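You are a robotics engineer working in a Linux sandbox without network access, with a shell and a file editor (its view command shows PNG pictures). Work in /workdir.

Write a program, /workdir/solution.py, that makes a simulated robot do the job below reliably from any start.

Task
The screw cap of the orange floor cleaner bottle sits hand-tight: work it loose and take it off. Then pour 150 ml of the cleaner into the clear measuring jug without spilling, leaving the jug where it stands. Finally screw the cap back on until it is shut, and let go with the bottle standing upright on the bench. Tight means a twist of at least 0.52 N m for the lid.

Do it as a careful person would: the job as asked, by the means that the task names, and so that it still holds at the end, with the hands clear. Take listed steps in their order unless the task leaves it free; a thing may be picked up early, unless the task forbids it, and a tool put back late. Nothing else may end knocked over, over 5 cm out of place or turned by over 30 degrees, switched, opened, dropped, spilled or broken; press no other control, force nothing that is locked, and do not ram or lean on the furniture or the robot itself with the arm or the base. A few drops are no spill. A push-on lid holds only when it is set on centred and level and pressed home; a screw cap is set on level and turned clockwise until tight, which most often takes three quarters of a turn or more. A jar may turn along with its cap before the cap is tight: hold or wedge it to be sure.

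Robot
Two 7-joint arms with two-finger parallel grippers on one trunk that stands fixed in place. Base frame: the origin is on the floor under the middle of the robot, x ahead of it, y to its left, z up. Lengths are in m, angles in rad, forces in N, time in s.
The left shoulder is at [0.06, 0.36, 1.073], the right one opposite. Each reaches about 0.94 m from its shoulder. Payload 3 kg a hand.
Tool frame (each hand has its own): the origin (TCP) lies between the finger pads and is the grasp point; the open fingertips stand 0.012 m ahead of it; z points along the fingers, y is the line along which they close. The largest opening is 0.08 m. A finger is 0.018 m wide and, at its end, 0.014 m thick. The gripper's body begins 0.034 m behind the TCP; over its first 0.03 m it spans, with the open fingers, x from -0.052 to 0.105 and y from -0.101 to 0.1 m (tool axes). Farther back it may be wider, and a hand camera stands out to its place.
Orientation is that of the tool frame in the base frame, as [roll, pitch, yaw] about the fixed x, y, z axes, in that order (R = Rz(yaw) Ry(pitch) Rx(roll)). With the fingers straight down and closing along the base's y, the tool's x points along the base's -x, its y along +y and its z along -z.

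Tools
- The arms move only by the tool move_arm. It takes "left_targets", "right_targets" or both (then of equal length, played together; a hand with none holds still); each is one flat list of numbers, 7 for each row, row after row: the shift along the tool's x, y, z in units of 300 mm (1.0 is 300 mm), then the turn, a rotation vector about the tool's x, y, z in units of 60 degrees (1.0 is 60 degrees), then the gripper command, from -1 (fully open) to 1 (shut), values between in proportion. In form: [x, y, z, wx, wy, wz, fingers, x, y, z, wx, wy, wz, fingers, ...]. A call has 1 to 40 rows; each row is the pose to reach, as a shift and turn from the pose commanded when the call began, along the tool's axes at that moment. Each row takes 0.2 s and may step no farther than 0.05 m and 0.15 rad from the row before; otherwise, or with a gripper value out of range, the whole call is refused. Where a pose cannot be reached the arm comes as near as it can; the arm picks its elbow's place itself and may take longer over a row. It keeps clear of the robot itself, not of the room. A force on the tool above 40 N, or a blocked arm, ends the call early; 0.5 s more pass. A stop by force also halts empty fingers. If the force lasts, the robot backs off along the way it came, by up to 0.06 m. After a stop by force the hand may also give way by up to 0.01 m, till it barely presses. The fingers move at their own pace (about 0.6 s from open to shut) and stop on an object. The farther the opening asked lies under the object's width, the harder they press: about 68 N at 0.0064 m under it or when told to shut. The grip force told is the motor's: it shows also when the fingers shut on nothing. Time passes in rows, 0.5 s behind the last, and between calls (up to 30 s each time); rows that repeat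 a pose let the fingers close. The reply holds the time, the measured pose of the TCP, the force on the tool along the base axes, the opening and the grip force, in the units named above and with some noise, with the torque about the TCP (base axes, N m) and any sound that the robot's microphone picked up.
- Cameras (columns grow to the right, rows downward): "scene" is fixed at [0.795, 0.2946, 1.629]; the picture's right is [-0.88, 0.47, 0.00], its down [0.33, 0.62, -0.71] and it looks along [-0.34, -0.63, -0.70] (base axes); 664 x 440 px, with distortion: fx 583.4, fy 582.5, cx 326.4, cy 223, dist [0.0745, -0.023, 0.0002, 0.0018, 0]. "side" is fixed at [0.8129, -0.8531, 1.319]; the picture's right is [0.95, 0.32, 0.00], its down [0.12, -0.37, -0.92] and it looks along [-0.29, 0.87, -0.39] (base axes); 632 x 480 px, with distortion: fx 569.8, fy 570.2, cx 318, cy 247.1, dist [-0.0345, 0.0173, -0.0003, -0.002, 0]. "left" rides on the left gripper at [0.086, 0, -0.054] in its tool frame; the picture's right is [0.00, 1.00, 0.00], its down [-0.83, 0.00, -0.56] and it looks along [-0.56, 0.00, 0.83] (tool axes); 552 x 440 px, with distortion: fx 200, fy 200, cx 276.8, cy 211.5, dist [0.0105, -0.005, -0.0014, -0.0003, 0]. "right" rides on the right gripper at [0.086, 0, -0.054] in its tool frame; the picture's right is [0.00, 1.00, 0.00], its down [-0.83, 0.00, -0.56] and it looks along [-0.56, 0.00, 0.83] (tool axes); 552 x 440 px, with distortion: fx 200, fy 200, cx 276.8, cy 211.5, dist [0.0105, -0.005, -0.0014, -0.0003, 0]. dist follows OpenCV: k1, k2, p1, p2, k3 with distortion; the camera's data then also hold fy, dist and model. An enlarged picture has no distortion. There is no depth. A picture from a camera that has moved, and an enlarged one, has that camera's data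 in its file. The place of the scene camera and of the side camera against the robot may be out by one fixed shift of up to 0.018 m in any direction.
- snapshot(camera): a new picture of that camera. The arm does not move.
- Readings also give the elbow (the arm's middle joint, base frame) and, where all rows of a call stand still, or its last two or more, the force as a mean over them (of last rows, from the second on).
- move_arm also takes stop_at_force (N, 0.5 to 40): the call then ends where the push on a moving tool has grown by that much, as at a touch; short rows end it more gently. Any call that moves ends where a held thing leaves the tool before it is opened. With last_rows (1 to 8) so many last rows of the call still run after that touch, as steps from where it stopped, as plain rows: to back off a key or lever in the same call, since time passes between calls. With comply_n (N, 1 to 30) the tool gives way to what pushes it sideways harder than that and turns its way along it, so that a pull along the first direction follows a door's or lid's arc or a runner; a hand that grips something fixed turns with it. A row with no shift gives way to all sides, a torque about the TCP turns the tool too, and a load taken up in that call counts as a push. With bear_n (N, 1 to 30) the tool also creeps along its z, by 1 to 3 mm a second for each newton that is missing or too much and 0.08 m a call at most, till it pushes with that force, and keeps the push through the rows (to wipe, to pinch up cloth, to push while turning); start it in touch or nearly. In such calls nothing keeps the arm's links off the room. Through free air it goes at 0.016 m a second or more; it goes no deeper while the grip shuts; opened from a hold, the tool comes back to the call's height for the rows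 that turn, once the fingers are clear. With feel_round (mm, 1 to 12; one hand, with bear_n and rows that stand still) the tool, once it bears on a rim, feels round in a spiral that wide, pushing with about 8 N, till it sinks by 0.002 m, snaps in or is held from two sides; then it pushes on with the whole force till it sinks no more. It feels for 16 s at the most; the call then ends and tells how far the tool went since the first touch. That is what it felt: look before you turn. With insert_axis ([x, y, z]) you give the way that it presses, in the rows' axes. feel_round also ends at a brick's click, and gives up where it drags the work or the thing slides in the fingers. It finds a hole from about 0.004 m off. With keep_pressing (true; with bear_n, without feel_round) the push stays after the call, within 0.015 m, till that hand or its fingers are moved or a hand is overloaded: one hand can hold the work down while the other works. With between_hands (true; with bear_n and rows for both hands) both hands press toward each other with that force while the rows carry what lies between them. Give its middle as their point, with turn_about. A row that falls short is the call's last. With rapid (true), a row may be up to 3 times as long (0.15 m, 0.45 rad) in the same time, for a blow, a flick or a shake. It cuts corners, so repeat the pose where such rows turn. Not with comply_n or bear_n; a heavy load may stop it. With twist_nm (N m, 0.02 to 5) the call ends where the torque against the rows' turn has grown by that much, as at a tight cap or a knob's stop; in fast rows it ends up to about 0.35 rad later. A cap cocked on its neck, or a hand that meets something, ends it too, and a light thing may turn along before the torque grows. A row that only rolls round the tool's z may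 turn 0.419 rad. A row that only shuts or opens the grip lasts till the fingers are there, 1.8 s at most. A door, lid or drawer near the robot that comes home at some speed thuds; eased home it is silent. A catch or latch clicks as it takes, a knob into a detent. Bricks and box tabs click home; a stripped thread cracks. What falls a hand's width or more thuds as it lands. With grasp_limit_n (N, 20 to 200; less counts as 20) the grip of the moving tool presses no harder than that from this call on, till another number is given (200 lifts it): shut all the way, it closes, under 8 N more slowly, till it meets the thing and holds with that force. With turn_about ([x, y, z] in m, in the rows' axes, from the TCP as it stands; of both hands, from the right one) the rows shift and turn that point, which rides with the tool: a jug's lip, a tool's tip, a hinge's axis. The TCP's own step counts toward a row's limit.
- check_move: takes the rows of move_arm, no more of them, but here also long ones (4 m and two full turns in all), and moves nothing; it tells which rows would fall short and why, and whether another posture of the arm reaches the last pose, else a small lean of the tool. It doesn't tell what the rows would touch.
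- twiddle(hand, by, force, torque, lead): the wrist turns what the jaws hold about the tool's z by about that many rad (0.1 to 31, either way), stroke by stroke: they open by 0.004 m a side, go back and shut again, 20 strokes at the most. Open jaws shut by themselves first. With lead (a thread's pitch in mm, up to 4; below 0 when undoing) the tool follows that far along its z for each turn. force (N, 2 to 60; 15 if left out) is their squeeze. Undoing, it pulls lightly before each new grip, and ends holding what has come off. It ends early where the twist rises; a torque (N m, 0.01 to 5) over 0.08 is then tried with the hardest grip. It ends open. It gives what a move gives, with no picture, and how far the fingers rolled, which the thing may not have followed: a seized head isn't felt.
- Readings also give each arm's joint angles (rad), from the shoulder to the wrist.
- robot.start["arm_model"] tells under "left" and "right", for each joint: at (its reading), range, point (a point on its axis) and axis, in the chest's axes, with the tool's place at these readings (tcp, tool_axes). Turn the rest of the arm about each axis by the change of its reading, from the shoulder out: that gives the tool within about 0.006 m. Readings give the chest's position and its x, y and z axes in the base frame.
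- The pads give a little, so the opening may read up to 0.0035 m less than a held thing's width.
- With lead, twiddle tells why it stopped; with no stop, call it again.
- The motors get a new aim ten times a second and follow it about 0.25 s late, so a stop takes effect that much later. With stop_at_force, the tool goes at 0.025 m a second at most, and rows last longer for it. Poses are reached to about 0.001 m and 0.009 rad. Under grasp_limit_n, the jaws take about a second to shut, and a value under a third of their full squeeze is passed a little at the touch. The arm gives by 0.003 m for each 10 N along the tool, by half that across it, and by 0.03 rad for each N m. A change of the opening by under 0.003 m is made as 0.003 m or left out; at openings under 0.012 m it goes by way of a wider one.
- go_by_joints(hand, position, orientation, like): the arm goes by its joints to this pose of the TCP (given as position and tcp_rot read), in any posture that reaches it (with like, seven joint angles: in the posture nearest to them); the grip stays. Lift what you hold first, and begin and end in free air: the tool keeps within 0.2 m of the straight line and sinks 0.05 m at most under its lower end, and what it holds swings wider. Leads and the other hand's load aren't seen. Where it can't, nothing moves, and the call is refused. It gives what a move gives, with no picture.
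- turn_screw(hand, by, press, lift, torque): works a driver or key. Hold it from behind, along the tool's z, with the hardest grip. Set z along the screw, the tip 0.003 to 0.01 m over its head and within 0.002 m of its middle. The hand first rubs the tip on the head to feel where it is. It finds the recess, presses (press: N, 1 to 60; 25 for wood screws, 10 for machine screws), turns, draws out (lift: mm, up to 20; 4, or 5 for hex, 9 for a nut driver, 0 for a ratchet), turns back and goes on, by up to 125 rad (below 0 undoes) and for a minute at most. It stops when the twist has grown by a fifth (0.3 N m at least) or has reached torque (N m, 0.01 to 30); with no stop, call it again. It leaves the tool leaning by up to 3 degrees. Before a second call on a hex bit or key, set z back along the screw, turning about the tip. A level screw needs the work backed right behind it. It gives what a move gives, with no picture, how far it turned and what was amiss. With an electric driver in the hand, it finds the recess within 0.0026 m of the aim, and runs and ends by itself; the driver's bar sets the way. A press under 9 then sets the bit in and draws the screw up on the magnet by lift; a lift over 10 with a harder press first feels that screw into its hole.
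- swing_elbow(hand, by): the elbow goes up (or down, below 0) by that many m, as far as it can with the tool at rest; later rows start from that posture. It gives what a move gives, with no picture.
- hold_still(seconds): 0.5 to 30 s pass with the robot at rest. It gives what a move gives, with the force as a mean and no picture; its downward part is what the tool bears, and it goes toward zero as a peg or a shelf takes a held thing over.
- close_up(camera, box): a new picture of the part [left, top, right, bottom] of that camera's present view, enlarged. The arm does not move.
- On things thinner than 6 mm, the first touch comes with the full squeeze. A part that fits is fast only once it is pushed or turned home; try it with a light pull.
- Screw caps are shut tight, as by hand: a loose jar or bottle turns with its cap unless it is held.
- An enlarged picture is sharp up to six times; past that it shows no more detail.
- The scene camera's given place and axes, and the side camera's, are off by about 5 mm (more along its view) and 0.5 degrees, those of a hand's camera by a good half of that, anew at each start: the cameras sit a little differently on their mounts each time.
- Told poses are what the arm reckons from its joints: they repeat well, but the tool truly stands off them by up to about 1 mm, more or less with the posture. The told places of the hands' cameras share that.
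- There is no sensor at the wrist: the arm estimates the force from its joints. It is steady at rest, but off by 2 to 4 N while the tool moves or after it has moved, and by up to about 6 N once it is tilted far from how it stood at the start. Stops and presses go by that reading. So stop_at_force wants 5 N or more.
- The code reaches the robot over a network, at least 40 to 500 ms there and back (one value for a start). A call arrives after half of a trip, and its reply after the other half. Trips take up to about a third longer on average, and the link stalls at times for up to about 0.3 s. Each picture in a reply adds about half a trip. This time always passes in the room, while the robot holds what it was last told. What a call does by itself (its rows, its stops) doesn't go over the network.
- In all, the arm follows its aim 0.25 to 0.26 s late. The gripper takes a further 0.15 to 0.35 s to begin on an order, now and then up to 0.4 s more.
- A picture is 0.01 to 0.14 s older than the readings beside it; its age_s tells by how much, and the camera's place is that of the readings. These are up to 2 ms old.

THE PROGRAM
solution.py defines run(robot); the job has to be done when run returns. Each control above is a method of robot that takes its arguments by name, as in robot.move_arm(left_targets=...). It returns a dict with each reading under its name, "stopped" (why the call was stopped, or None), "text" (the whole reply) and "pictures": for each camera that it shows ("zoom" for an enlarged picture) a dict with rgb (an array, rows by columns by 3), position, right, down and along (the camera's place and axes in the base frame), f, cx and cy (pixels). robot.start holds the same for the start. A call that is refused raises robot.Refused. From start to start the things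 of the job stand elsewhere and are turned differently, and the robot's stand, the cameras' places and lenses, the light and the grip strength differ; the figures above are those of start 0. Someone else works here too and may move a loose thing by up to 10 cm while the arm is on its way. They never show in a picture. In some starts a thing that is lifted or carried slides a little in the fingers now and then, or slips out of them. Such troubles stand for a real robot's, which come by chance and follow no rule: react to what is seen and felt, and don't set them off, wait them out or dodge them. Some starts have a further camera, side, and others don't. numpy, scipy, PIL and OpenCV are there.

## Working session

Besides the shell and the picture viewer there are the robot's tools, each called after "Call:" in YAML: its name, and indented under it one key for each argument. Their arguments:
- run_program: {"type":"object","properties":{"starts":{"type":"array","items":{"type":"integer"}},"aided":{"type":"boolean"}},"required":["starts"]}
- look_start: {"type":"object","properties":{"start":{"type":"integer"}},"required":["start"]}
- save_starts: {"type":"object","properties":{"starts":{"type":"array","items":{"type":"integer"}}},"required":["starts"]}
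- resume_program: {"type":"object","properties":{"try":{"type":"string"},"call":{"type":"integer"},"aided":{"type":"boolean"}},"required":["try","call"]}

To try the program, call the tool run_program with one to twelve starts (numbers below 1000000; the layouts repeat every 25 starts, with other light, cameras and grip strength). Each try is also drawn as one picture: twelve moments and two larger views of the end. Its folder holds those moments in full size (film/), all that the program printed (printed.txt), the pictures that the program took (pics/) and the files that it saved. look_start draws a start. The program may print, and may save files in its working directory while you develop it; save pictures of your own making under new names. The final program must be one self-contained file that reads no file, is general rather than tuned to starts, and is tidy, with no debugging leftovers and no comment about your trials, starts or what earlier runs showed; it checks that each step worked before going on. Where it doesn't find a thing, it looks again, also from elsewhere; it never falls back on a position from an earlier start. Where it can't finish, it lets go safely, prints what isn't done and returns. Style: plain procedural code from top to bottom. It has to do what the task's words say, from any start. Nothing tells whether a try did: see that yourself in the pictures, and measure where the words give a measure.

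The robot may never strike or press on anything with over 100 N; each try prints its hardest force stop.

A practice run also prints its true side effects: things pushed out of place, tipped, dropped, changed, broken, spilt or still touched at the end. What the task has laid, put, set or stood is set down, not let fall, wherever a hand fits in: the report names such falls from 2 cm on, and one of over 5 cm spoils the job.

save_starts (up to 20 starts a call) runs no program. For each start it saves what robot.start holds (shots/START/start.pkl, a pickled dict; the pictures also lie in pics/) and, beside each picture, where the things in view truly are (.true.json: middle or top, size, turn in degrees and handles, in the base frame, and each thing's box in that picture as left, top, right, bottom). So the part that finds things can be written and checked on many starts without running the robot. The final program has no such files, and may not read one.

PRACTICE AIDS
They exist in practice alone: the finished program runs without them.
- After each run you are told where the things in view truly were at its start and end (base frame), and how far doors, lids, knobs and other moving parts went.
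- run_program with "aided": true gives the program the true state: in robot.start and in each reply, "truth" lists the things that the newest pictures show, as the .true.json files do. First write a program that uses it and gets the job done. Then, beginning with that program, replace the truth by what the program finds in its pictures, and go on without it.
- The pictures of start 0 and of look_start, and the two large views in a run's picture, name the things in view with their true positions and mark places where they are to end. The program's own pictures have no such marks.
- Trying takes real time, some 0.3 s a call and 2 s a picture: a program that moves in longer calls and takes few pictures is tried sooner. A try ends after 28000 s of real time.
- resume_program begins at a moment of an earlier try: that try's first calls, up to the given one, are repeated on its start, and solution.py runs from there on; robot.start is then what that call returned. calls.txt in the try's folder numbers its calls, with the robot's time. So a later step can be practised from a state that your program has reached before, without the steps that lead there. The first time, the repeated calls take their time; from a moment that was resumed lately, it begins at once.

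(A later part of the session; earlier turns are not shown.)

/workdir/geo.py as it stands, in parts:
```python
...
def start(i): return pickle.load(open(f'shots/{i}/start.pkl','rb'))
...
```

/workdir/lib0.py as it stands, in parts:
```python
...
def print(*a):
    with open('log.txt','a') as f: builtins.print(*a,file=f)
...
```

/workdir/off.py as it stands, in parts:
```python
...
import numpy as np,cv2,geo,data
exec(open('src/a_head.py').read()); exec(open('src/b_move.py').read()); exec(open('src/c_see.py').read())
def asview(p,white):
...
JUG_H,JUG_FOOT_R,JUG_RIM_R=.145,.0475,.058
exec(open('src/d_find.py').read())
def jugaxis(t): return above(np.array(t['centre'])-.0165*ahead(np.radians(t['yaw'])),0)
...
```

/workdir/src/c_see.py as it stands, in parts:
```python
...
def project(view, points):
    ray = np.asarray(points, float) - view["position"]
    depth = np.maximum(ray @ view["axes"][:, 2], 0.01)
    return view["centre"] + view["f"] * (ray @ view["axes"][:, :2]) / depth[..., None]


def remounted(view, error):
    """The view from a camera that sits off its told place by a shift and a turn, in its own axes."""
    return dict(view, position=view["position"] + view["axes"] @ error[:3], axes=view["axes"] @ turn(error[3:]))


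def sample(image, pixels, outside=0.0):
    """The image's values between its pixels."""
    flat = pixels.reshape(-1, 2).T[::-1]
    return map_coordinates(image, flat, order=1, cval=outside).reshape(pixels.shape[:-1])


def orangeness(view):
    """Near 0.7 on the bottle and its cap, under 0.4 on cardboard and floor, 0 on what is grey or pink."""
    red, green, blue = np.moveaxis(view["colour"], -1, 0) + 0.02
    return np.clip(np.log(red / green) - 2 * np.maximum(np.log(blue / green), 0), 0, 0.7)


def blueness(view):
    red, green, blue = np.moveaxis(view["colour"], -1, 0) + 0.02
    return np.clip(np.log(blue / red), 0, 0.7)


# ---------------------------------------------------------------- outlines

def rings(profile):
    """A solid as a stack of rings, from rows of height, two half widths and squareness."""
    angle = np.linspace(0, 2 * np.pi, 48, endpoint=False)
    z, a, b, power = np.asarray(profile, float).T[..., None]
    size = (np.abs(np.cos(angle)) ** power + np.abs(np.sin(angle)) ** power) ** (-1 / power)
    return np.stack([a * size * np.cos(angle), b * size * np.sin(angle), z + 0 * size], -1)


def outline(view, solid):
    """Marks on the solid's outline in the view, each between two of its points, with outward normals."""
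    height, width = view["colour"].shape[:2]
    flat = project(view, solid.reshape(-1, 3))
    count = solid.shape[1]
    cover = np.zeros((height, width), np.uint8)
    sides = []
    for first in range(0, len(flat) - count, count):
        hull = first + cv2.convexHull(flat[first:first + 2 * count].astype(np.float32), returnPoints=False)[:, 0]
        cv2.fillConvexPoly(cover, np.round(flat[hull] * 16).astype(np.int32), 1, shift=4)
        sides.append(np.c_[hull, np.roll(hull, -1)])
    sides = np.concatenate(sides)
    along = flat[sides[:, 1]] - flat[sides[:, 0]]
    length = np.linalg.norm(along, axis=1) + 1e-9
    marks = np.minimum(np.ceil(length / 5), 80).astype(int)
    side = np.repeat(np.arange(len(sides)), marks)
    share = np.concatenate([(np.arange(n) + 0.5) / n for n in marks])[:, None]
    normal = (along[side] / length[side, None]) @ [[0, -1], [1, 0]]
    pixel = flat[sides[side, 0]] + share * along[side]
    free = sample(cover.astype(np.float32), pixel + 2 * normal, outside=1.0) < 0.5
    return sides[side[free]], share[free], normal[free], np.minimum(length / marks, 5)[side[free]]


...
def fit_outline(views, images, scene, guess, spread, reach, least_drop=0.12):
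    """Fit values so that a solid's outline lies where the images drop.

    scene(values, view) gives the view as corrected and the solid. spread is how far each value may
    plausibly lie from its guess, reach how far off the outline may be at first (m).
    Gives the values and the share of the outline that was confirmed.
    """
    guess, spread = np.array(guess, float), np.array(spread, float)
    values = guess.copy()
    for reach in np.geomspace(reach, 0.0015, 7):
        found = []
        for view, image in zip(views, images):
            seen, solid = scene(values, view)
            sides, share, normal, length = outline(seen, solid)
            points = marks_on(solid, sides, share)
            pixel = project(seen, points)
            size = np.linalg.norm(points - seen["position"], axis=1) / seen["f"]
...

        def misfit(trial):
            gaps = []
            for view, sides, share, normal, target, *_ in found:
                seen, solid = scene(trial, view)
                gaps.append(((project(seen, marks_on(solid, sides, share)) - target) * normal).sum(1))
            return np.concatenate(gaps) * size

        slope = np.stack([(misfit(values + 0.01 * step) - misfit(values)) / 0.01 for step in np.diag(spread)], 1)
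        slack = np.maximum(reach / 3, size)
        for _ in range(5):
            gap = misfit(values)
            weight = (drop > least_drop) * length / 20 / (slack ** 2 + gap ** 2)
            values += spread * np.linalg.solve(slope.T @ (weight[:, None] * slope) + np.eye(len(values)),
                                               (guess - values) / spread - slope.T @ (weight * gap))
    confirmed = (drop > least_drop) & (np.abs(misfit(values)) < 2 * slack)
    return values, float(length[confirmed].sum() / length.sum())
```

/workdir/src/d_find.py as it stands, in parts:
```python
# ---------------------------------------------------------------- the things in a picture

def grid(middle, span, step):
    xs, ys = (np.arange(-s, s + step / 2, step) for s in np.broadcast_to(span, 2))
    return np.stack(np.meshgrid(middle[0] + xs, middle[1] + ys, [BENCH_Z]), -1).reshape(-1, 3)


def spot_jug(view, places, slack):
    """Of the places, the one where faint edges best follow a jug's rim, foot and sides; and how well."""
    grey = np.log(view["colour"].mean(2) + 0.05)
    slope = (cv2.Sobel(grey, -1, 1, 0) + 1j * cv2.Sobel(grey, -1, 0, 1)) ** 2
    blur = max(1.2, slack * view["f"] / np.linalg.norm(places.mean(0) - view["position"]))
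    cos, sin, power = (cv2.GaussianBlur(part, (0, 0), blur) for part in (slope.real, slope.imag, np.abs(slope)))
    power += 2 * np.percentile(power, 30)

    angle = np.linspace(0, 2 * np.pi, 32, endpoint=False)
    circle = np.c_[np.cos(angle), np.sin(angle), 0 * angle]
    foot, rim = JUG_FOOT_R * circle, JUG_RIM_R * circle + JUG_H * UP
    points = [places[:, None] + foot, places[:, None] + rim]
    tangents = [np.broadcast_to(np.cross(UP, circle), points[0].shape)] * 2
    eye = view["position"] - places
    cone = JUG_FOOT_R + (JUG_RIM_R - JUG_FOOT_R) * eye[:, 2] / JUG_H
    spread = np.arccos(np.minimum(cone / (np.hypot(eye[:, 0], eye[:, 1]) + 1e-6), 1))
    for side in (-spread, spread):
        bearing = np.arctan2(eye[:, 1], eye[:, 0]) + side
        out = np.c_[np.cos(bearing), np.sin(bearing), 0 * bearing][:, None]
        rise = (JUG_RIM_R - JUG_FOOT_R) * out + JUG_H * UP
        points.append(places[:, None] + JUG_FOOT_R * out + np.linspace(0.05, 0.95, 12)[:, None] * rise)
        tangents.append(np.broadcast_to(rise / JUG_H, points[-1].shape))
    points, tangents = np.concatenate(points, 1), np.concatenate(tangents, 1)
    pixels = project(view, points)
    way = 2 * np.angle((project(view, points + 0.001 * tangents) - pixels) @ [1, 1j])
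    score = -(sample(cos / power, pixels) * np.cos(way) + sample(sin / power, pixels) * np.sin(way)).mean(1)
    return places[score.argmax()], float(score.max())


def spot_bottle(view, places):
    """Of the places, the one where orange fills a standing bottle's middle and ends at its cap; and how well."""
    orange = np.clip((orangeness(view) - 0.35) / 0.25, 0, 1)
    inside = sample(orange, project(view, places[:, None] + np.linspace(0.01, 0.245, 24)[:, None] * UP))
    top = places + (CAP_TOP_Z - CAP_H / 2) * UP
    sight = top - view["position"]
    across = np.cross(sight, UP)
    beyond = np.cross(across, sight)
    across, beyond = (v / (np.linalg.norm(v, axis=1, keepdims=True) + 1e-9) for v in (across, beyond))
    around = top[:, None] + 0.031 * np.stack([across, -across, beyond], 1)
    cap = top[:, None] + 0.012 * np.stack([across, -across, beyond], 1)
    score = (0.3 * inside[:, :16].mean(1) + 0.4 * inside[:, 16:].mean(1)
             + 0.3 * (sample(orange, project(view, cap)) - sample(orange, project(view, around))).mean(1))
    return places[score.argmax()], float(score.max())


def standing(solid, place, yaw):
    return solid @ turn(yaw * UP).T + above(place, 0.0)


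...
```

View /workdir/v/a.png

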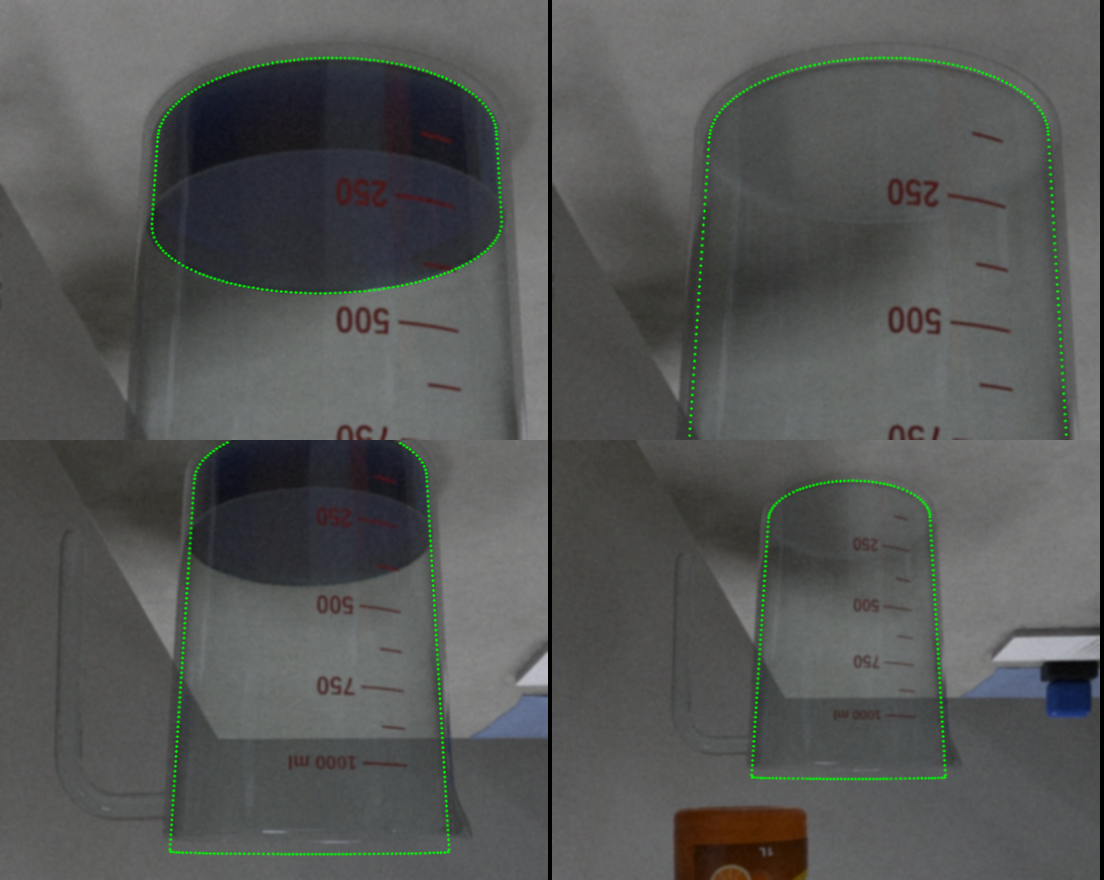

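```bash
cd /workdir && cat > src/a_head.py <<'E'
"""Unscrew the floor cleaner's cap, pour 150 ml into the measuring jug, screw the cap back on.

The left hand stands the bottle near the bench's front edge and works the cap. The right hand
holds the bottle and pours, while the left hand's camera reads the level in the jug.
Things are found by fitting their known shapes to the hand cameras' pictures.
"""
import cv2
import numpy as np
from scipy.ndimage import map_coordinates
from scipy.spatial.transform import Rotation

DOSE_ML = 150.0
TIGHT_NM = 0.8
BENCH_Z = 0.76
UP = np.array([0.0, 0.0, 1.0])
DOWN = np.pi / 2
OPEN, SHUT = -1.0, 1.0
LEFT_SHOULDER = np.array([0.06, 0.36, BENCH_Z])
RIGHT_SHOULDER = np.array([0.06, -0.36, BENCH_Z])

# The things of the job. A profile's rows are height, two half widths and squareness.
BODY_PROFILE = [(0.0, 0.046, 0.027, 2.7), (0.006, 0.0497, 0.0305, 2.7), (0.155, 0.0497, 0.0305, 2.7),
                (0.165, 0.048, 0.0298, 2.6), (0.175, 0.044, 0.028, 2.45), (0.185, 0.0383, 0.0258, 2.3),
                (0.205, 0.0253, 0.021, 2.1), (0.215, 0.019, 0.0182, 2), (0.222, 0.017, 0.017, 2)]
NECK_PROFILE = [(0.232, 0.017, 0.017, 2)]
CAP_PROFILE = [(0.0, 0.0195, 0.0195, 2), (0.021, 0.0195, 0.0195, 2), (0.024, 0.017, 0.017, 2)]
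CAP_SEAT_Z, CAP_H = 0.228, 0.024    # the shut cap's lower rim over the bench, and its height
LIP = np.array([0.0, 0.017, 0.245])  # where the cleaner leaves the bottle, in the bottle's axes
JUG_H, JUG_FOOT_R, JUG_RIM_R = 0.145, 0.0485, 0.059
JUG_FLOOR_Z, JUG_FLOOR_R, JUG_TAPER = 0.003, 0.0474, 0.07

# Where the hands take hold, and what they read when they have.
CAP_GRIP_Z = 0.0142                 # over the cap's lower rim
BODY_GRIP = np.array([-0.023, 0.0, 0.10])
BODY_GRIP_PITCH = 0.07
CAP_WIDTHS, BODY_WIDTHS = (0.034, 0.043), (0.052, 0.066)

AIM = {}                            # hand: its pose, as (position, axes)
FINGERS = {}                        # hand: gripper value last commanded
CAMERA = {}                         # hand: its camera's lens, mount and colour cast


class Trouble(Exception):
    """A step that could not be done."""


E
cat > src/b_move.py <<'E'
# ---------------------------------------------------------------- poses and moves

def turn(vector):
    return Rotation.from_rotvec(vector).as_matrix()


def turn_between(a, b):
    """Rotation vector from axes a to axes b, in the axes a."""
    return Rotation.from_matrix(a.T @ b).as_rotvec()


def chain(a, b):
    """The pose b, given in the frame of pose a, in the frame that a is given in."""
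    return a[0] + a[1] @ b[0], a[1] @ b[1]


def inverse(pose):
    return -pose[1].T @ pose[0], pose[1].T


def ahead(heading):
    return np.array([np.cos(heading), np.sin(heading), 0.0])


def heading_of(vector):
    return float(np.arctan2(vector[1], vector[0]))


def above(place, height=0.0):
    return np.array([place[0], place[1], BENCH_Z + height])


def apart(a, b):
    """Level distance between two places."""
    return float(np.hypot(a[0] - b[0], a[1] - b[1]))


def upright(place, yaw=0.0, height=0.0):
    return above(place, height), turn(yaw * UP)


def yaw_of(pose):
    return heading_of(pose[1][:, 0])


def lean_of(pose):
    return float(np.arccos(np.clip(pose[1][2, 2], -1, 1)))


def tool_axes(heading, pitch, roll=0.0):
    """Fingers toward heading and pitch below the level; without roll the camera is beneath."""
    level = np.array([[0.0, 0.0, 1.0], [0.0, 1.0, 0.0], [-1.0, 0.0, 0.0]])
    return turn(heading * UP) @ turn([0.0, pitch, 0.0]) @ level @ turn(roll * UP)


def read_pose(reply, hand):
    AIM[hand] = (np.array(reply[hand + "_position"]),
                 Rotation.from_euler("xyz", reply[hand + "_tcp_rot"]).as_matrix())
    log(hand, reply)  #DEV
    return reply


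def play(robot, hand, poses, **options):
    """Run through the poses, one row each; ends at the first stop."""
    for first in range(0, len(poses), 40):
        origin, axes = AIM[hand]
        rows = [np.r_[axes.T @ (p - origin) / 0.3, turn_between(axes, r) / (np.pi / 3), FINGERS[hand]]
                for p, r in poses[first:first + 40]]
        reply = read_pose(robot.move_arm(**{hand + "_targets": np.concatenate(rows).tolist()}, **options), hand)
        if reply["stopped"]:
            break
    return reply


def line(start, goal, step, swing):
    """Poses from start to goal that begin and end gently."""
    spin = turn_between(start[1], goal[1])
    count = int(np.ceil(1.5 * max(np.linalg.norm(goal[0] - start[0]) / step, np.linalg.norm(spin) / swing)))
    shares = np.linspace(0.0, 1.0, max(count, 1) + 1)[1:]
    return [(start[0] + s * (goal[0] - start[0]), start[1] @ turn(s * spin))
            for s in shares ** 2 * (3 - 2 * shares)]


def move(robot, hand, position, axes=None, step=0.03, swing=0.12, **options):
    goal = (np.array(position, float), AIM[hand][1] if axes is None else axes)
    return play(robot, hand, line(AIM[hand], goal, step, swing), **options)


def travel(robot, hand, position, axes=None, step=0.04, swing=0.13):
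    """A move through free air that has to arrive."""
    axes = AIM[hand][1] if axes is None else axes
    for _ in range(4):
        reply = move(robot, hand, position, axes, step, swing)
        if "force" in (reply["stopped"] or ""):
            raise Trouble(f"the {hand} hand met something on its way")
        if np.linalg.norm(AIM[hand][0] - position) < 0.004 and np.linalg.norm(turn_between(AIM[hand][1], axes)) < 0.03:
            return reply
    raise Trouble(f"the {hand} hand does not reach {np.round(position, 2)}")


def rise(robot, hand, height, **pace):
    """Straight up to that height over the bench, if the hand is lower."""
    if AIM[hand][0][2] < BENCH_Z + height - 0.003:
        travel(robot, hand, above(AIM[hand][0], height), **pace)


def feel_down(robot, hand, depth, force):
    """Lower the hand till it or its load meets something; tells whether it did."""
    return "force" in (move(robot, hand, AIM[hand][0] - depth * UP, step=0.003, stop_at_force=force)["stopped"] or "")


def set_fingers(robot, hand, value):
    """Open or shut the hand where it is; gives the opening."""
    FINGERS[hand] = value
    return play(robot, hand, [AIM[hand]])[hand + "_width"]


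def holds(robot, hand, widths):
    return widths[0] < set_fingers(robot, hand, SHUT) < widths[1]


E
python3 - <<'E'
s=open('src/c_see.py').read()
s=s.replace('''def sample(image''','''def as_view(picture):
    return dict(position=np.array(picture["position"]), f=picture["f"], centre=np.array([picture["cx"], picture["cy"]]),
                axes=np.array([picture["right"], picture["down"], picture["along"]]).T)


def learn_camera(robot, hand):
    """Note the camera's lens and mount, and its colour cast on the grey bench under it."""
    picture = robot.snapshot(camera=hand)["pictures"][hand]
    view = as_view(picture)
    size = np.array(picture["rgb"].shape[1::-1])
    bench = np.clip(project(view, grid([0.73, view["position"][1]], [0.07, 0.22], 0.01)), 0, size - 1).astype(int)
    position, axes = chain(inverse(AIM[hand]), (view["position"], view["axes"]))
    CAMERA[hand] = dict(view, position=position, axes=axes, size=size, error=np.zeros(6),
                        white=np.median(picture["rgb"][bench[:, 1], bench[:, 0]], axis=0).astype(np.float32))


def look(robot, hand, point=None, radius=None):
    """A picture of the hand's camera: all of its view, or enlarged to radius around point."""
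    camera = CAMERA[hand]
    middle = half = camera["size"] / 2
    if point is not None:
        local = AIM[hand][1].T @ (point - AIM[hand][0])
        depth = max((local - camera["position"]) @ camera["axes"][:, 2], 0.05)
        half = half * np.clip(camera["f"] * radius / depth / half[1], 1 / 6, 1)
        middle = np.clip(project(camera, local), half, camera["size"] - half)
    reply = robot.close_up(camera=hand, box=np.round(np.r_[middle - half, middle + half]).astype(int).tolist())
    picture = reply["pictures"]["zoom"]
    note(reply, hand)  #DEV
    colour = cv2.GaussianBlur(picture["rgb"].astype(np.float32), (0, 0), 1) / camera["white"]
    return remounted(dict(as_view(picture), colour=colour), camera["error"])


def grid(middle, span, step):
    """Places on the bench up to span from middle."""
    xs, ys = (np.arange(-s, s + step / 2, step) for s in np.broadcast_to(span, 2))
    return np.stack(np.meshgrid(middle[0] + xs, middle[1] + ys, [BENCH_Z]), -1).reshape(-1, 3)


def sample(image''')
a=s.index('def blueness'); b=s.index('# ---------------------------------------------------------------- outlines')
s=s[:a]+s[b:]
s=s.replace('''    """A solid as a stack of rings, from rows of height, two half widths and squareness."""''','''    """A solid as a stack of rings."""''')
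s=s.replace('''def outline(view''','''OPEN_BOTTLE = rings(BODY_PROFILE + NECK_PROFILE)
CAP = rings(CAP_PROFILE)
SHUT_BOTTLE = np.concatenate([rings(BODY_PROFILE), CAP * [0.87, 0.87, 0] + CAP_SEAT_Z * UP, CAP + CAP_SEAT_Z * UP])


def outline(view''').replace("CAP * [0.87, 0.87, 0] + CAP_SEAT_Z * UP,","CAP[:1] * 0.87 + CAP_SEAT_Z * UP,")
s=s.replace('''        slope = np.stack([(misfit(values + 0.01 * step) - misfit(values)) / 0.01 for step in np.diag(spread)], 1)
''','''        slope = np.stack([misfit(values + 0.01 * step) for step in np.diag(spread)], 1)
        slope = (slope - misfit(values)[:, None]) / 0.01
''').replace("np.array(spread, float)\n","np.maximum(spread, 1e-7)\n")
s+='''def fit_pose(views, solid, pose, shift, swing, reach, pivot=(0.0, 0.0, 0.0), mount=0.0):
    """Fit the pose of an orange solid, which may be off by shift and by swing about pivot, in its own axes.

    mount lets the camera's place be fitted too. Gives the pose, the share of the outline that was
    confirmed, and the camera's error.
    """
    def posed(values):
        spin = turn(values[3:6])
        return chain(pose, (values[:3] + pivot - spin @ pivot, spin))

    def scene(values, view):
        position, axes = posed(values)
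        return remounted(view, values[6:]), solid @ axes.T + position

    spread = np.r_[np.broadcast_to(shift, 3), np.broadcast_to(swing, 3), mount * np.repeat([0.003, 0.004], 3)]
    values, share = fit_outline(views, [orangeness(view) for view in views], scene, np.zeros(12), spread, reach)
    return posed(values), share, values[6:]


'''
open('src/c_see.py','w').write(s)
s=open('src/d_find.py').read()
a=s.index('def grid'); b=s.index('def spot_jug'); s=s[:a]+s[b:]
s=s.replace('''    power += 2 * np.percentile(power, 30)
''','''    power += 2 * np.percentile(power, 30)
    power[cv2.dilate(orangeness(view), np.ones((5, 5))) > 0.25] = np.inf
''').replace("CAP_TOP_Z - CAP_H / 2","CAP_SEAT_Z + CAP_H / 2")
s=s[:s.index('def standing')]
s='''# ---------------------------------------------------------------- the things in a picture

def front_edge(view):
    """The x where the yellow floor gives way to the grey bench."""
    xs = np.arange(0.45, 0.76, 0.002)
    red, _, blue = np.moveaxis(view["colour"], -1, 0) + 0.02
    yellow = [np.median(sample(1 - blue / red, project(view, grid([x, -0.15], [0, 0.3], 0.01)))) for x in xs]
    return float(xs[2:-2][np.argmax(np.subtract(yellow[:-4], yellow[4:]))])


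'''+s[s.index('def spot_jug'):]
s+='''def fit_standing(view, solid, guesses, reach):
    """The best fit of a thing that stands on the bench, from any of the guessed poses."""
    fits = [fit_pose([view], solid, guess, [reach, reach, 0.002], [0, 0, 0.5], reach) for guess in guesses]
    pose, share, _ = max(fits, key=lambda fit: fit[1])
    return upright(pose[0], (yaw_of(pose) + np.pi / 2) % np.pi - np.pi / 2), share


def liquid(jug, depth):
    top = JUG_FLOOR_R + JUG_TAPER * depth
    return rings([(0, JUG_FLOOR_R, JUG_FLOOR_R, 2), (depth, top, top, 2)]) + jug + JUG_FLOOR_Z * UP


def millilitres(depth):
    flare = JUG_TAPER * depth
    return 1e6 * np.pi * depth * (JUG_FLOOR_R ** 2 + JUG_FLOOR_R * flare + flare ** 2 / 3)


def read_jug(view, empty, jug):
    """How much the jug holds (ml), by what has grown dark since the picture of it empty."""
    dark = np.log((empty["colour"][..., 0] + 0.02) / (view["colour"][..., 0] + 0.02))
    dark = np.clip(dark - np.median(dark), 0, 0.6)
    blue = np.log((view["colour"][..., 2] + 0.02) / (empty["colour"][..., 2] + 0.02))
    wet = (dark > 0.25) & (dark + blue - np.median(blue) > 0.1)
    depths = np.arange(0.0, 0.05, 0.002)
    areas = []
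    for depth in depths:
        cover = np.zeros(dark.shape, np.uint8)
        cv2.fillConvexPoly(cover, cv2.convexHull(project(view, liquid(jug, depth).reshape(-1, 3)).astype(np.int32)), 1)
        areas.append((cover.sum(), dark[cover > 0].sum() - 0.25 * cover.sum(), wet[cover > 0].sum()))
    area, gain, wet_area = np.array(areas, float).T
    if wet_area[-1] < 0.5 * area[0] and gain.max() < 0.1 * area[0]:
        return 25 * wet_area[-1] / area[0]
    guess = [*jug, max(depths[gain.argmax()], 0.004)]
    values, share = fit_outline([view], [dark], lambda values, view: (view, liquid(values[:3], values[3])),
                                guess, [0.008, 0.008, 0.004, 0.008], 0.006)
    log("level", guess[3], values[:3] - jug, values[3], share, millilitres(values[3]))  #DEV
    return millilitres(max(values[3], 0.002))


'''
open('src/d_find.py','w').write(s)
E
cat > src/e_job.py <<'E'
# ---------------------------------------------------------------- finding the things

def bench_places(edge, step):
    return grid([edge + 0.18, 0.0], [0.17, 0.62], step)


def sight_jug(robot, hand, guess):
    """The jug's place from a close look around guess, or None."""
    view = look(robot, hand, above(guess, JUG_H / 2), 0.14)
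    place, _ = spot_jug(view, grid(guess, 0.024, 0.003), 0.002)
    place, score = spot_jug(view, grid(place, 0.004, 0.001), 0.001)
    log("jug", place, score, off("jug", place))  #DEV
    return place if score > 0.42 else None


def find_jug(robot, hand, edge, viewpoints):
    for viewpoint in viewpoints:
        travel(robot, hand, *viewpoint)
        view = look(robot, hand)
        places = bench_places(edge, 0.005)
        for _ in range(3):
            guess, score = spot_jug(view, places, 0.003)
            log("jug?", guess, score)  #DEV
            place = sight_jug(robot, hand, guess)
            if place is not None:
                return place
            places = places[np.linalg.norm(places - guess, axis=1) > 0.04]
    raise Trouble("the jug is not to be seen")


def sight_bottle(robot, bottle, solid=SHUT_BOTTLE):
    """The standing bottle's pose from a close look where it should be, or None."""
    view = look(robot, "left", above(bottle[0], 0.17), 0.14)
    pose, share = fit_standing(view, solid, [bottle], 0.012)
    log("bottle", pose[0], yaw_of(pose), share, off("bottle", pose))  #DEV
    return pose if share > 0.6 else None


def find_bottle(robot, edge):
    """Look for the standing bottle from where the left hand is, then from other places."""
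    for y in (None, 0.22, 0.45, 0.02):
        if y is not None:
            rise(robot, "left", 0.36)
            travel(robot, "left", [0.58, y, 1.2], tool_axes(0.0, 1.4))
        guess, score = spot_bottle(look(robot, "left"), bench_places(edge, 0.006))
        log("bottle?", guess, score)  #DEV
        if score > 0.5:
            view = look(robot, "left", above(guess, 0.14), 0.2)
            pose, share = fit_standing(view, SHUT_BOTTLE, [upright(guess, k * np.pi / 4) for k in range(4)], 0.02)
            log("bottle", pose[0], yaw_of(pose), share, off("bottle", pose))  #DEV
            if share > 0.65:
                return pose
    raise Trouble("the bottle is not to be seen standing on the bench")


def sight_neck(robot, bottle, solid):
    """The held bottle's pose from two sides, which also tells how the left camera sits on its mount."""
    views = []
    for heading in (1.2, -1.2):
        travel(robot, "left", above(bottle[0], 0.31), tool_axes(heading, DOWN))
        views.append(look(robot, "left", above(bottle[0], 0.19), 0.1))
    pose, share, error = fit_pose(views, solid, bottle, [0.006, 0.006, 0.0003], [0.008, 0.008, 0.1], 0.008,
                                  pivot=CAP_SEAT_Z * UP, mount=1.0)
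    log("neck", seat_of(pose), lean_of(pose), share, error, off("bottle", pose))  #DEV
    if share < 0.5:
        raise Trouble("the bottle's neck is not where it should be")
    CAMERA["left"]["error"] += error
    return pose


def seat_of(bottle):
    return bottle[0] + CAP_SEAT_Z * bottle[1][:, 2]


def survey(robot):
    """Look the bench over; gives its front edge, the jug's place and the bottle's pose."""
    for hand in ("right", "left") if AIM["left"][0][1] > 0.2 else ("left", "right"):
        travel(robot, hand, [0.6, 0.22 if hand == "left" else -0.25, 1.2], tool_axes(0.0, 1.4))
        learn_camera(robot, hand)
    edge = front_edge(look(robot, "right"))
    log("edge", edge)  #DEV
    jug = find_jug(robot, "right", edge, [([x, y, 1.2], tool_axes(0.0, 1.4))
                                          for x, y in ((0.6, -0.25), (0.68, -0.05), (0.68, -0.45))])
    return edge, jug, find_bottle(robot, edge)


# ---------------------------------------------------------------- the bottle

def turn_right_hand_level(robot):
    """Bring the right arm into the posture, fingers level and camera up, in which it can pour."""
    travel(robot, "right", [0.6, -0.25, 1.2], tool_axes(0.0, 1.4))
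    angles = Rotation.from_matrix(tool_axes(-0.8, BODY_GRIP_PITCH, np.pi)).as_euler("xyz")
    reply = read_pose(robot.go_by_joints(hand="right", position=[0.55, -0.35, 1.12], orientation=angles.tolist(),
                                         like=[1.0, 0.6, -0.8, 2.1, -1.6, 0.95, -0.5]), "right")
    if reply["stopped"]:
        raise Trouble(f"the right arm was stopped: {reply['stopped']}")


def station_for(edge, jug):
    """Where both hands reach the bottle, clear of the jug."""
    return above([edge + 0.085, np.clip(jug[1] + 0.3, 0.1, 0.23)])


def cap_grasp(bottle):
    """The left hand's pose on the shut cap; the farther off it is, the more the hand leans."""
    out = bottle[0] - LEFT_SHOULDER
    pitch = np.interp(np.linalg.norm(out), [0.745, 0.746, 0.8, 0.85, 0.9, 0.93], np.radians([90, 80, 70, 57, 42, 33]))
    return above(bottle[0], CAP_SEAT_Z + CAP_H / 2 + 0.001), tool_axes(heading_of(out), pitch)


def draw_back(robot, hand, distance):
    position, axes = AIM[hand]
    travel(robot, hand, position - distance * axes[:, 2] + 0.3 * distance * np.hypot(*axes[:2, 2]) * UP, step=0.02)


def take_by_cap(robot, bottle):
    """Shut the left hand on the cap, looking on the way. Gives the bottle's pose, or None with the hand clear."""
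    for distance in (0.09, 0.045):
        position, axes = cap_grasp(bottle)
        hover = position - distance * axes[:, 2] + 0.3 * distance * np.hypot(*axes[:2, 2]) * UP
        if distance > 0.05:
            rise(robot, "left", 0.34)
            travel(robot, "left", above(hover, max(0.34, hover[2] - BENCH_Z)), axes)
        travel(robot, "left", hover, axes)
        bottle = sight_bottle(robot, bottle)
        if bottle is None:
            return None
    position, _ = cap_grasp(bottle)
    if not move(robot, "left", position, step=0.008, stop_at_force=8)["stopped"]:
        seen = sight_bottle(robot, bottle)
        if seen is not None and apart(seen[0], position) < 0.008 and holds(robot, "left", CAP_WIDTHS):
            return seen
    set_fingers(robot, "left", OPEN)
    draw_back(robot, "left", 0.08)
    return None


def carry_by_cap(robot, bottle, station):
    """Carry the bottle just over the bench to the station, turn it as far as the wrist allows, and let go."""
    turnable = np.pi if AIM["left"][1][2, 2] < -0.99 else 0.4
    yaw = yaw_of(bottle)
    goals = [upright(bottle[0], yaw, 0.013), upright([bottle[0][0], max(bottle[0][1], station[1])], yaw, 0.013),
             upright(station, yaw, 0.013), upright(station, yaw - np.clip(yaw, -turnable, turnable), 0.013)]
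    grip = chain(inverse(bottle), AIM["left"])
    for goal in goals:
        if move(robot, "left", *chain(goal, grip), step=0.015)["stopped"]:
            break
    else:
        feel_down(robot, "left", 0.018, 6)
    bottle = chain(AIM["left"], inverse(grip))
    set_fingers(robot, "left", OPEN)
    draw_back(robot, "left", 0.08)
    return upright(bottle[0], yaw_of(bottle))


def body_grasp(bottle):
    return chain(bottle, (BODY_GRIP, tool_axes(0.0, BODY_GRIP_PITCH, np.pi)))


def take_by_body(robot, bottle):
    """Shut the right hand on the bottle's flat sides, the left watching. Tells whether it holds it."""
    position, axes = body_grasp(bottle)
    back = -ahead(yaw_of(bottle))
    travel(robot, "right", position + 0.17 * back + 0.15 * UP, axes)
    for distance in (0.07, 0.0):
        if move(robot, "right", position + distance * back, **({} if distance else dict(step=0.01, stop_at_force=8)))["stopped"]:
            break
        seen = sight_bottle(robot, bottle)
        if seen is None or apart(seen[0], bottle[0]) > 0.006:
            break
    else:
        if holds(robot, "right", BODY_WIDTHS):
            return True
    set_fingers(robot, "right", OPEN)
    travel(robot, "right", position + 0.09 * back, step=0.02)
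    travel(robot, "right", position + 0.17 * back + 0.15 * UP)
    return False


def secure_bottle(robot, edge, jug, bottle):
    """Stand the bottle at the station and take it in the right hand; gives its pose."""
    station = station_for(edge, jug)
    for _ in range(10):
        if apart(bottle[0], station) < 0.02 and abs(yaw_of(bottle)) < 0.15:
            rise(robot, "left", 0.31)
            travel(robot, "left", above(bottle[0], 0.31), tool_axes(1.2, DOWN))
            bottle = sight_bottle(robot, bottle)
            if bottle is not None and take_by_body(robot, bottle):
                return sight_neck(robot, bottle, SHUT_BOTTLE)
            bottle = None
        else:
            bottle = take_by_cap(robot, bottle)
            if bottle is not None:
                bottle = sight_bottle(robot, carry_by_cap(robot, bottle, station))
        if bottle is None:
            bottle = find_bottle(robot, edge)
    raise Trouble("the bottle could not be brought into the right hand")


def sight_grip(robot, grip):
    """The right hand's pose in the open bottle's frame, as the left camera sees it now; it may have slid."""
    bottle = chain(AIM["right"], inverse(grip))
    view = look(robot, "left", chain(bottle, (0.13 * UP, np.eye(3)))[0], 0.18)
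    pose, share, _ = max((fit_pose([view], OPEN_BOTTLE, chain(bottle, (-slid * UP, np.eye(3))), [0.005, 0.001, 0.01],
                                   [0.005, 0.1, 0.02], 0.015, pivot=grip[0]) for slid in (0.0, 0.02)),
                         key=lambda fit: fit[1])
    log("grip", chain(inverse(pose), AIM["right"])[0], turn_between(bottle[1], pose[1]), share, off("held", pose))  #DEV
    if share < 0.45:
        raise Trouble("the bottle is not to be seen in the right hand")
    return chain(inverse(pose), AIM["right"])


def stand_by(robot, station):
    """The left hand to where it sees the bottle's flat side at the station."""
    rise(robot, "left", 0.34)
    travel(robot, "left", above(station + [0.02, 0.22, 0.0], 0.36), tool_axes(-1.5, 1.1))


def grip_anew(robot, bottle):
    """Let the bottle settle on the bench and take it again; gives its pose."""
    set_fingers(robot, "right", OPEN)
    travel(robot, "right", *body_grasp(bottle), step=0.01, swing=0.05)
    seen = sight_bottle(robot, bottle, OPEN_BOTTLE)
    if seen is None:
        raise Trouble("the bottle does not stand between the right hand's fingers")
    travel(robot, "right", *body_grasp(seen), step=0.01, swing=0.05)
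    if not holds(robot, "right", BODY_WIDTHS):
        raise Trouble("the right hand finds no bottle")
    return seen


def lift_bottle(robot, bottle):
    """Lift the open bottle higher than the jug; gives the hand's pose in the bottle's frame."""
    stand_by(robot, bottle[0])
    for _ in range(4):
        rest = AIM["right"]
        grip = sight_grip(robot, chain(inverse(bottle), rest))
        move(robot, "right", rest[0] + 0.016 * UP, step=0.005)
        if holds(robot, "right", BODY_WIDTHS) and np.linalg.norm(sight_grip(robot, grip)[0] - grip[0]) < 0.006:
            travel(robot, "right", rest[0] + 0.185 * UP, step=0.025)
            return sight_grip(robot, grip)
        feel_down(robot, "right", 0.018, 8)
        bottle = grip_anew(robot, bottle)
    raise Trouble("the bottle keeps sliding out of the right hand")


def stand_bottle(robot, grip, station):
    """Set the open bottle down at the station and hold it there; gives its pose."""
    stand_by(robot, station)
    for height in (0.185, 0.05, 0.012):
        travel(robot, "right", *chain(upright(station, 0.0, height), grip), step=0.025)
        grip = sight_grip(robot, grip)
    if not feel_down(robot, "right", 0.025, 8):
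        raise Trouble("the bottle does not meet the bench")
    return grip_anew(robot, upright(chain(AIM["right"], inverse(grip))[0]))


# ---------------------------------------------------------------- the cap

def twiddle(robot, **how):
    reply = read_pose(robot.twiddle(hand="left", force=30, **how), "left")
    return reply["stopped"] or "", abs(reply.get("fingers rolled", 0.0))


def unscrew(robot, bottle):
    """Work the cap loose and lift it off the neck."""
    seat = seat_of(bottle)
    for _ in range(3):
        set_fingers(robot, "left", OPEN)
        travel(robot, "left", seat + 0.06 * UP, tool_axes(-0.6, DOWN))
        if move(robot, "left", seat + CAP_GRIP_Z * UP, step=0.008, stop_at_force=8)["stopped"]:
            continue
        if not holds(robot, "left", CAP_WIDTHS):
            continue
        move(robot, "left", AIM["left"][0], AIM["left"][1] @ turn(-0.7 * UP), swing=0.08)
        if "come off" in twiddle(robot, by=-14, lead=-3)[0] and holds(robot, "left", CAP_WIDTHS):
            move(robot, "left", above(seat, 0.285), step=0.006)
            return
    raise Trouble("the cap does not come off")


def lay_cap(robot, spot):
    """Set the cap down on the bench."""
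    travel(robot, "left", above(spot, 0.285), tool_axes(-1.5, DOWN), step=0.03)
    travel(robot, "left", above(spot, 0.045), step=0.03)
    look(robot, "left", AIM["left"][0], 0.05)  #DEV
    if holds(robot, "left", CAP_WIDTHS):
        feel_down(robot, "left", 0.033, 5)
    set_fingers(robot, "left", OPEN)
    rise(robot, "left", 0.085)
    sight_cap(robot, spot)  #DEV


def sight_cap(robot, guess):
    view = look(robot, "left", above(guess, CAP_H / 2), 0.06)
    pose, share = fit_standing(view, CAP, [upright(guess)], 0.012)
    log("cap", pose[0], share, off("cap", pose))  #DEV
    return pose[0] if share > 0.75 else None


def pick_cap(robot, spot):
    """Take the cap up from the bench."""
    travel(robot, "left", above(spot, 0.31), tool_axes(-1.5, DOWN))
    travel(robot, "left", above(spot, 0.085))
    place = sight_cap(robot, spot)
    if place is None:
        raise Trouble("the cap is not to be seen")
    travel(robot, "left", above(place, 0.045))
    move(robot, "left", above(place, CAP_GRIP_Z), step=0.006, stop_at_force=8)
    if not holds(robot, "left", CAP_WIDTHS):
        raise Trouble("the cap is not in the hand")
    rise(robot, "left", 0.285, step=0.03)


def screw_on(robot, bottle):
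    """Set the held cap on the neck and turn it tight."""
    seat = seat_of(bottle)
    travel(robot, "left", above(seat, 0.285), tool_axes(-0.6, DOWN), step=0.03)
    view = look(robot, "left", AIM["left"][0] - 0.015 * UP, 0.06)
    cap, share, _ = fit_pose([view], CAP, (AIM["left"][0] - CAP_GRIP_Z * UP, turn(-0.6 * UP)), [0.003, 0.0005, 0.003],
                             [0.01, 0.1, 0], 0.006, pivot=CAP_GRIP_Z * UP)
    log("inhand", cap[0] - AIM["left"][0], lean_of(cap), share, off("heldcap", cap))  #DEV
    travel(robot, "left", above(seat, 0.272), step=0.005)
    feel_down(robot, "left", 0.034, 6)
    why, rolled = twiddle(robot, by=14, lead=3, torque=TIGHT_NM)
    set_fingers(robot, "left", OPEN)
    rise(robot, "left", 0.31, step=0.02)
    sight_neck(robot, bottle, SHUT_BOTTLE)


# ---------------------------------------------------------------- pouring

def tipped(jug, degrees):
    """The bottle's pose when it is tipped that far to its left, with its lip over the jug."""
    heading = heading_of(jug - RIGHT_SHOULDER) - np.radians(50)
    axes = turn(-np.radians(degrees) * ahead(heading)) @ turn(heading * UP)
    short = np.interp(degrees, [0, 40, 55, 75, 90], [0.08, 0.06, 0.03, 0.02, 0.016])
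    height = np.interp(degrees, [0, 40, 55, 75, 85, 95], [0.425, 0.325, 0.265, 0.195, 0.18, 0.172])
    return above(jug, height) - short * ahead(heading + np.pi / 2) - axes @ LIP, axes


def tip(robot, jug, grip, start, end, pace=2.5):
    count = int(np.ceil(abs(end - start) / pace))
    reply = play(robot, "right", [chain(tipped(jug, degrees), grip) for degrees in np.linspace(start, end, count + 1)[1:]])
    if reply["stopped"]:
        raise Trouble(f"the right hand was stopped over the jug: {reply['stopped']}")
    return end


def watch_pose(edge, jug, high):
    """The left hand's pose from which it sees the jug from above its rim, or from its side."""
    eye = above([np.clip(jug[0], edge + 0.1, edge + 0.16), max(jug[1] + 0.25, -0.17)])
    if high:
        return above(eye, 0.36), tool_axes(heading_of(jug - eye), 1.0)
    return above(eye, 0.1 + 0.4 * apart(jug, eye)), tool_axes(heading_of(jug - eye), 0.55)


def come_to_jug(robot, edge, jug, grip):
    """Both hands to the jug, wherever it stands by now; gives its place."""
    for _ in range(4):
        travel(robot, "right", *chain(tipped(jug, 0), grip), step=0.025)
        travel(robot, "left", *watch_pose(edge, jug, True))
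        seen = sight_jug(robot, "left", jug)
        if seen is not None and apart(seen, jug) < 0.012:
            travel(robot, "left", *watch_pose(edge, jug, False))
            level = sight_jug(robot, "left", seen)
            if level is not None and apart(seen, level) < 0.015:
                return seen
        position, axes = watch_pose(edge, jug, True)
        jug = find_jug(robot, "left", edge, [(position + [x, y, 0.0], axes) for x, y in ((0, 0.05), (-0.1, 0.12), (0.05, 0.2))])
        stand_by(robot, station_for(edge, jug))
    raise Trouble("the jug does not stay in one place")


def pour(robot, edge, jug, grip):
    """Tip the bottle in small steps till the jug holds the dose; gives the jug's place, the grip and the ml."""
    jug = come_to_jug(robot, edge, jug, grip)
    empty = look(robot, "left", above(jug, 0.02), 0.06)
    degrees = tip(robot, jug, grip, 0, 50)
    grip = sight_grip(robot, grip)
    degrees = tip(robot, jug, grip, degrees, 56, pace=1.5)
    empty = look(robot, "left", above(jug, 0.02), 0.06)
    poured, per_degree, history = 0.0, 40.0, []
    while poured < DOSE_ML - 3 and degrees < 125:
        step = 2.5 if degrees < 72 else 1.5
        if poured > 0.5:
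            history.append((degrees, poured))
            first = next((entry for entry in history if entry[1] > 40), history[-1])
            if degrees - first[0] > 0.5:
                per_degree = np.clip((poured - first[1]) / (degrees - first[0]), 12, 45)
            step = np.clip(0.7 * (DOSE_ML - poured) / per_degree, 0.15, 1.2)
        degrees = tip(robot, jug, grip, degrees, degrees + step, pace=1.0)
        for count in range(12):
            robot.hold_still(seconds=0.5)
            before, poured = poured, read_jug(look(robot, "left", above(jug, 0.02), 0.06), empty, jug)
            log("pour", degrees, poured, per_degree)  #DEV
            if poured < 0.5 or poured + 0.7 * (poured - before) > DOSE_ML or (count > 1 and poured - before < 1.0):
                break
    degrees = tip(robot, jug, grip, degrees, degrees - 12)
    robot.hold_still(seconds=1.5)
    poured = read_jug(look(robot, "left", above(jug, 0.02), 0.06), empty, jug)
    tip(robot, jug, grip, degrees, 0, pace=3.0)
    look(robot, "left", above(jug, 0.07), 0.09)  #DEV
    return jug, grip, poured


def run(robot):
    for hand in ("left", "right"):
        read_pose(robot.start, hand)
        FINGERS[hand] = OPEN
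    try:
        edge, jug, bottle = survey(robot)
        turn_right_hand_level(robot)
        bottle = secure_bottle(robot, edge, jug, bottle)
        unscrew(robot, bottle)
        spot = bottle[0] + [0.05, 0.19, 0.0]
        lay_cap(robot, spot)
        grip = lift_bottle(robot, bottle)
        jug, grip, poured = pour(robot, edge, jug, grip)
        bottle = stand_bottle(robot, grip, station_for(edge, jug))
        bottle = sight_neck(robot, bottle, OPEN_BOTTLE)
        pick_cap(robot, spot)
        screw_on(robot, bottle)
        set_fingers(robot, "right", OPEN)
        draw_back(robot, "right", 0.1)
        print(f"Done: {poured:.0f} ml poured.")
    except (Trouble, robot.Refused) as trouble:
        print(f"Not done: {trouble}.")
        log("TROUBLE", trouble)  #DEV
E
cat > src/z_dev.py <<'E'



import builtins, pickle, sys
_T = {}
_N = [0]
def log(*a):
    if len(a) == 2 and isinstance(a[1], dict) and a[0] in ("left", "right"):
        h, r = a
        for t in r.get("truth", []): _T[t["name"]] = t
        s = "%s t=%.0f p=%s F=%s Tz=%.2f w=%.4f q=%s %s" % (h[0].upper(), r["t"], np.round(AIM[h][0], 4).tolist(), r[h + "_contact_force"], r[h + "_wrist_torque"][2], r[h + "_width"], np.round(r[h + "_joint angles"], 1).tolist(), (r.get("stopped") or "")[:110])
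        extra = {k: v for k, v in r.items() if k in ("heard", "fingers rolled", "strokes")}
        if extra: s += " EXTRA " + str(extra)
    else:
        s = "# %d " % _N[0] + " ".join(str(np.round(x, 4).tolist()) if isinstance(x, (np.ndarray, float, np.floating)) else str(x) for x in a)
    with open("log.txt", "a") as f: builtins.print(s, file=f)
def note(reply, hand):
    fresh = []
    for t in reply.get("truth", []):
        _T[t["name"]] = t; fresh.append(t["name"])
    _N[0] += 1
    keep = {k: v for k, v in _T.items() if k in ("lid", "floor cleaner bottle", "measuring jug")}
    pic = dict(next(iter(reply["pictures"].values())))
    pic["png"] = cv2.imencode(".png", pic.pop("rgb"))[1]
    tag = sys._getframe(2).f_code.co_name
    pickle.dump({"pic": pic, "truth": keep, "fresh": fresh, "aim": dict(AIM), "hand": hand, "camera": CAMERA[hand], "caller": sys._getframe(3).f_code.co_name}, open("p%03d_%s.pkl" % (_N[0], tag), "wb"))
def off(kind, x):
    t = _T.get({"jug": "measuring jug", "cap": "lid", "heldcap": "lid"}.get(kind, "floor cleaner bottle"))
    if t is None: return ""
    c = np.array(t["centre"]); mm = lambda v: np.round(v * 1000, 1).tolist()
    if kind == "jug": return "OFF %s" % mm((x - c + 0.0165 * ahead(np.radians(t["yaw"])))[:2])
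    mid = x[0] + x[1][:, 2] * (0.012 if "cap" in kind else 0.124)
    return "OFF %s yaw %.0f tilt %.1f/%s" % (mm(mid - c), (np.degrees(yaw_of(x)) - t["yaw"] + 90) % 180 - 90, np.degrees(lean_of(x)), t["tilt"])
E
cat > build.sh <<'E'
#!/bin/bash
cd /workdir
if [ "$1" = final ]; then cat src/a_head.py src/b_move.py src/c_see.py src/d_find.py src/e_job.py | grep -v '#DEV' > solution.py
else cat src/a_head.py src/b_move.py src/c_see.py src/d_find.py src/e_job.py src/z_dev.py > solution.py; fi
python3 -c "import solution" && python3 -m pyflakes solution.py 2>/dev/null; wc -l solution.py
E
chmod +x build.sh; ./build.sh
```

```text
902 solution.py
```

Call:
run_program:
  starts: [0]
  aided: true

```text
start 0: the program ran to its end; ended at 247 s after 188 calls; force stops 0; side effects: floor cleaner is still touched; picture: runs/011_start0/film.png
truly, at the start (base frame, m): floor cleaner bottle middle [0.676, -0.081, 0.884], turned 177.0 degrees; measuring jug middle [0.711, -0.26, 0.832], turned 107.0 degrees; lid middle [0.676, -0.081, 0.999], turned 177.0 degrees
truly, at the end (base frame, m): floor cleaner bottle middle [0.691, 0.099, 0.884], turned -178.0 degrees; measuring jug middle [0.711, -0.26, 0.832], turned 107.0 degrees; lid middle [0.732, 0.248, 0.772], turned 12.0 degrees; returned shampoo bottle middle [0.915, 0.335, 0.85], turned -90.0 degrees; returned shampoo flip lid middle [0.915, 0.335, 0.945], turned to -0.0 degrees (shut 0.0, open 150.0); print key middle [0.995, 0.409, 0.846], slid to -0.0 (shut 0.0, open 0.002); hand scanner middle [0.99, 0.09, 0.844], turned 90.0 degrees; printer power key middle [0.995, 0.503, 0.846], slid to -0.0 (shut 0.0, open 0.002); ticket printer middle [1.049, 0.455, 0.802], turned -90.0 degrees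; printer lid middle [1.099, 0.455, 0.859], turned to -0.0 degrees (shut 0.0, open 105.0); price checker middle [1.14, 0.26, 0.86], turned -70.0 degrees; shampoo bottle middle [1.053, -0.08, 0.784], turned -90.0 degrees
truly, parts that move: returned shampoo flip lid turns from 0 (shut) to 150 (open) degrees: -0 at the start, -0 to -0 on the way, -0 at the end; print key slides from 0 (shut) to 2 (open) mm: -0 at the start, -0 to -0 on the way, -0 at the end; printer power key slides from 0 (shut) to 2 (open) mm: -0 at the start, -0 to -0 on the way, -0 at the end; printer lid turns from 0 (shut) to 105 (open) degrees: -0 at the start, -0 to -0 on the way, -0 at the end; blue shampoo flip lid turns from 0 (shut) to 150 (open) degrees: -0 at the start, -0 to -0 on the way, -0 at the end; scanner trigger slides from 0 (shut) to 5 (open) mm: -0 at the start, -0 to -0 on the way, -0 at the end
Not done: the cap is not to be seen.
```

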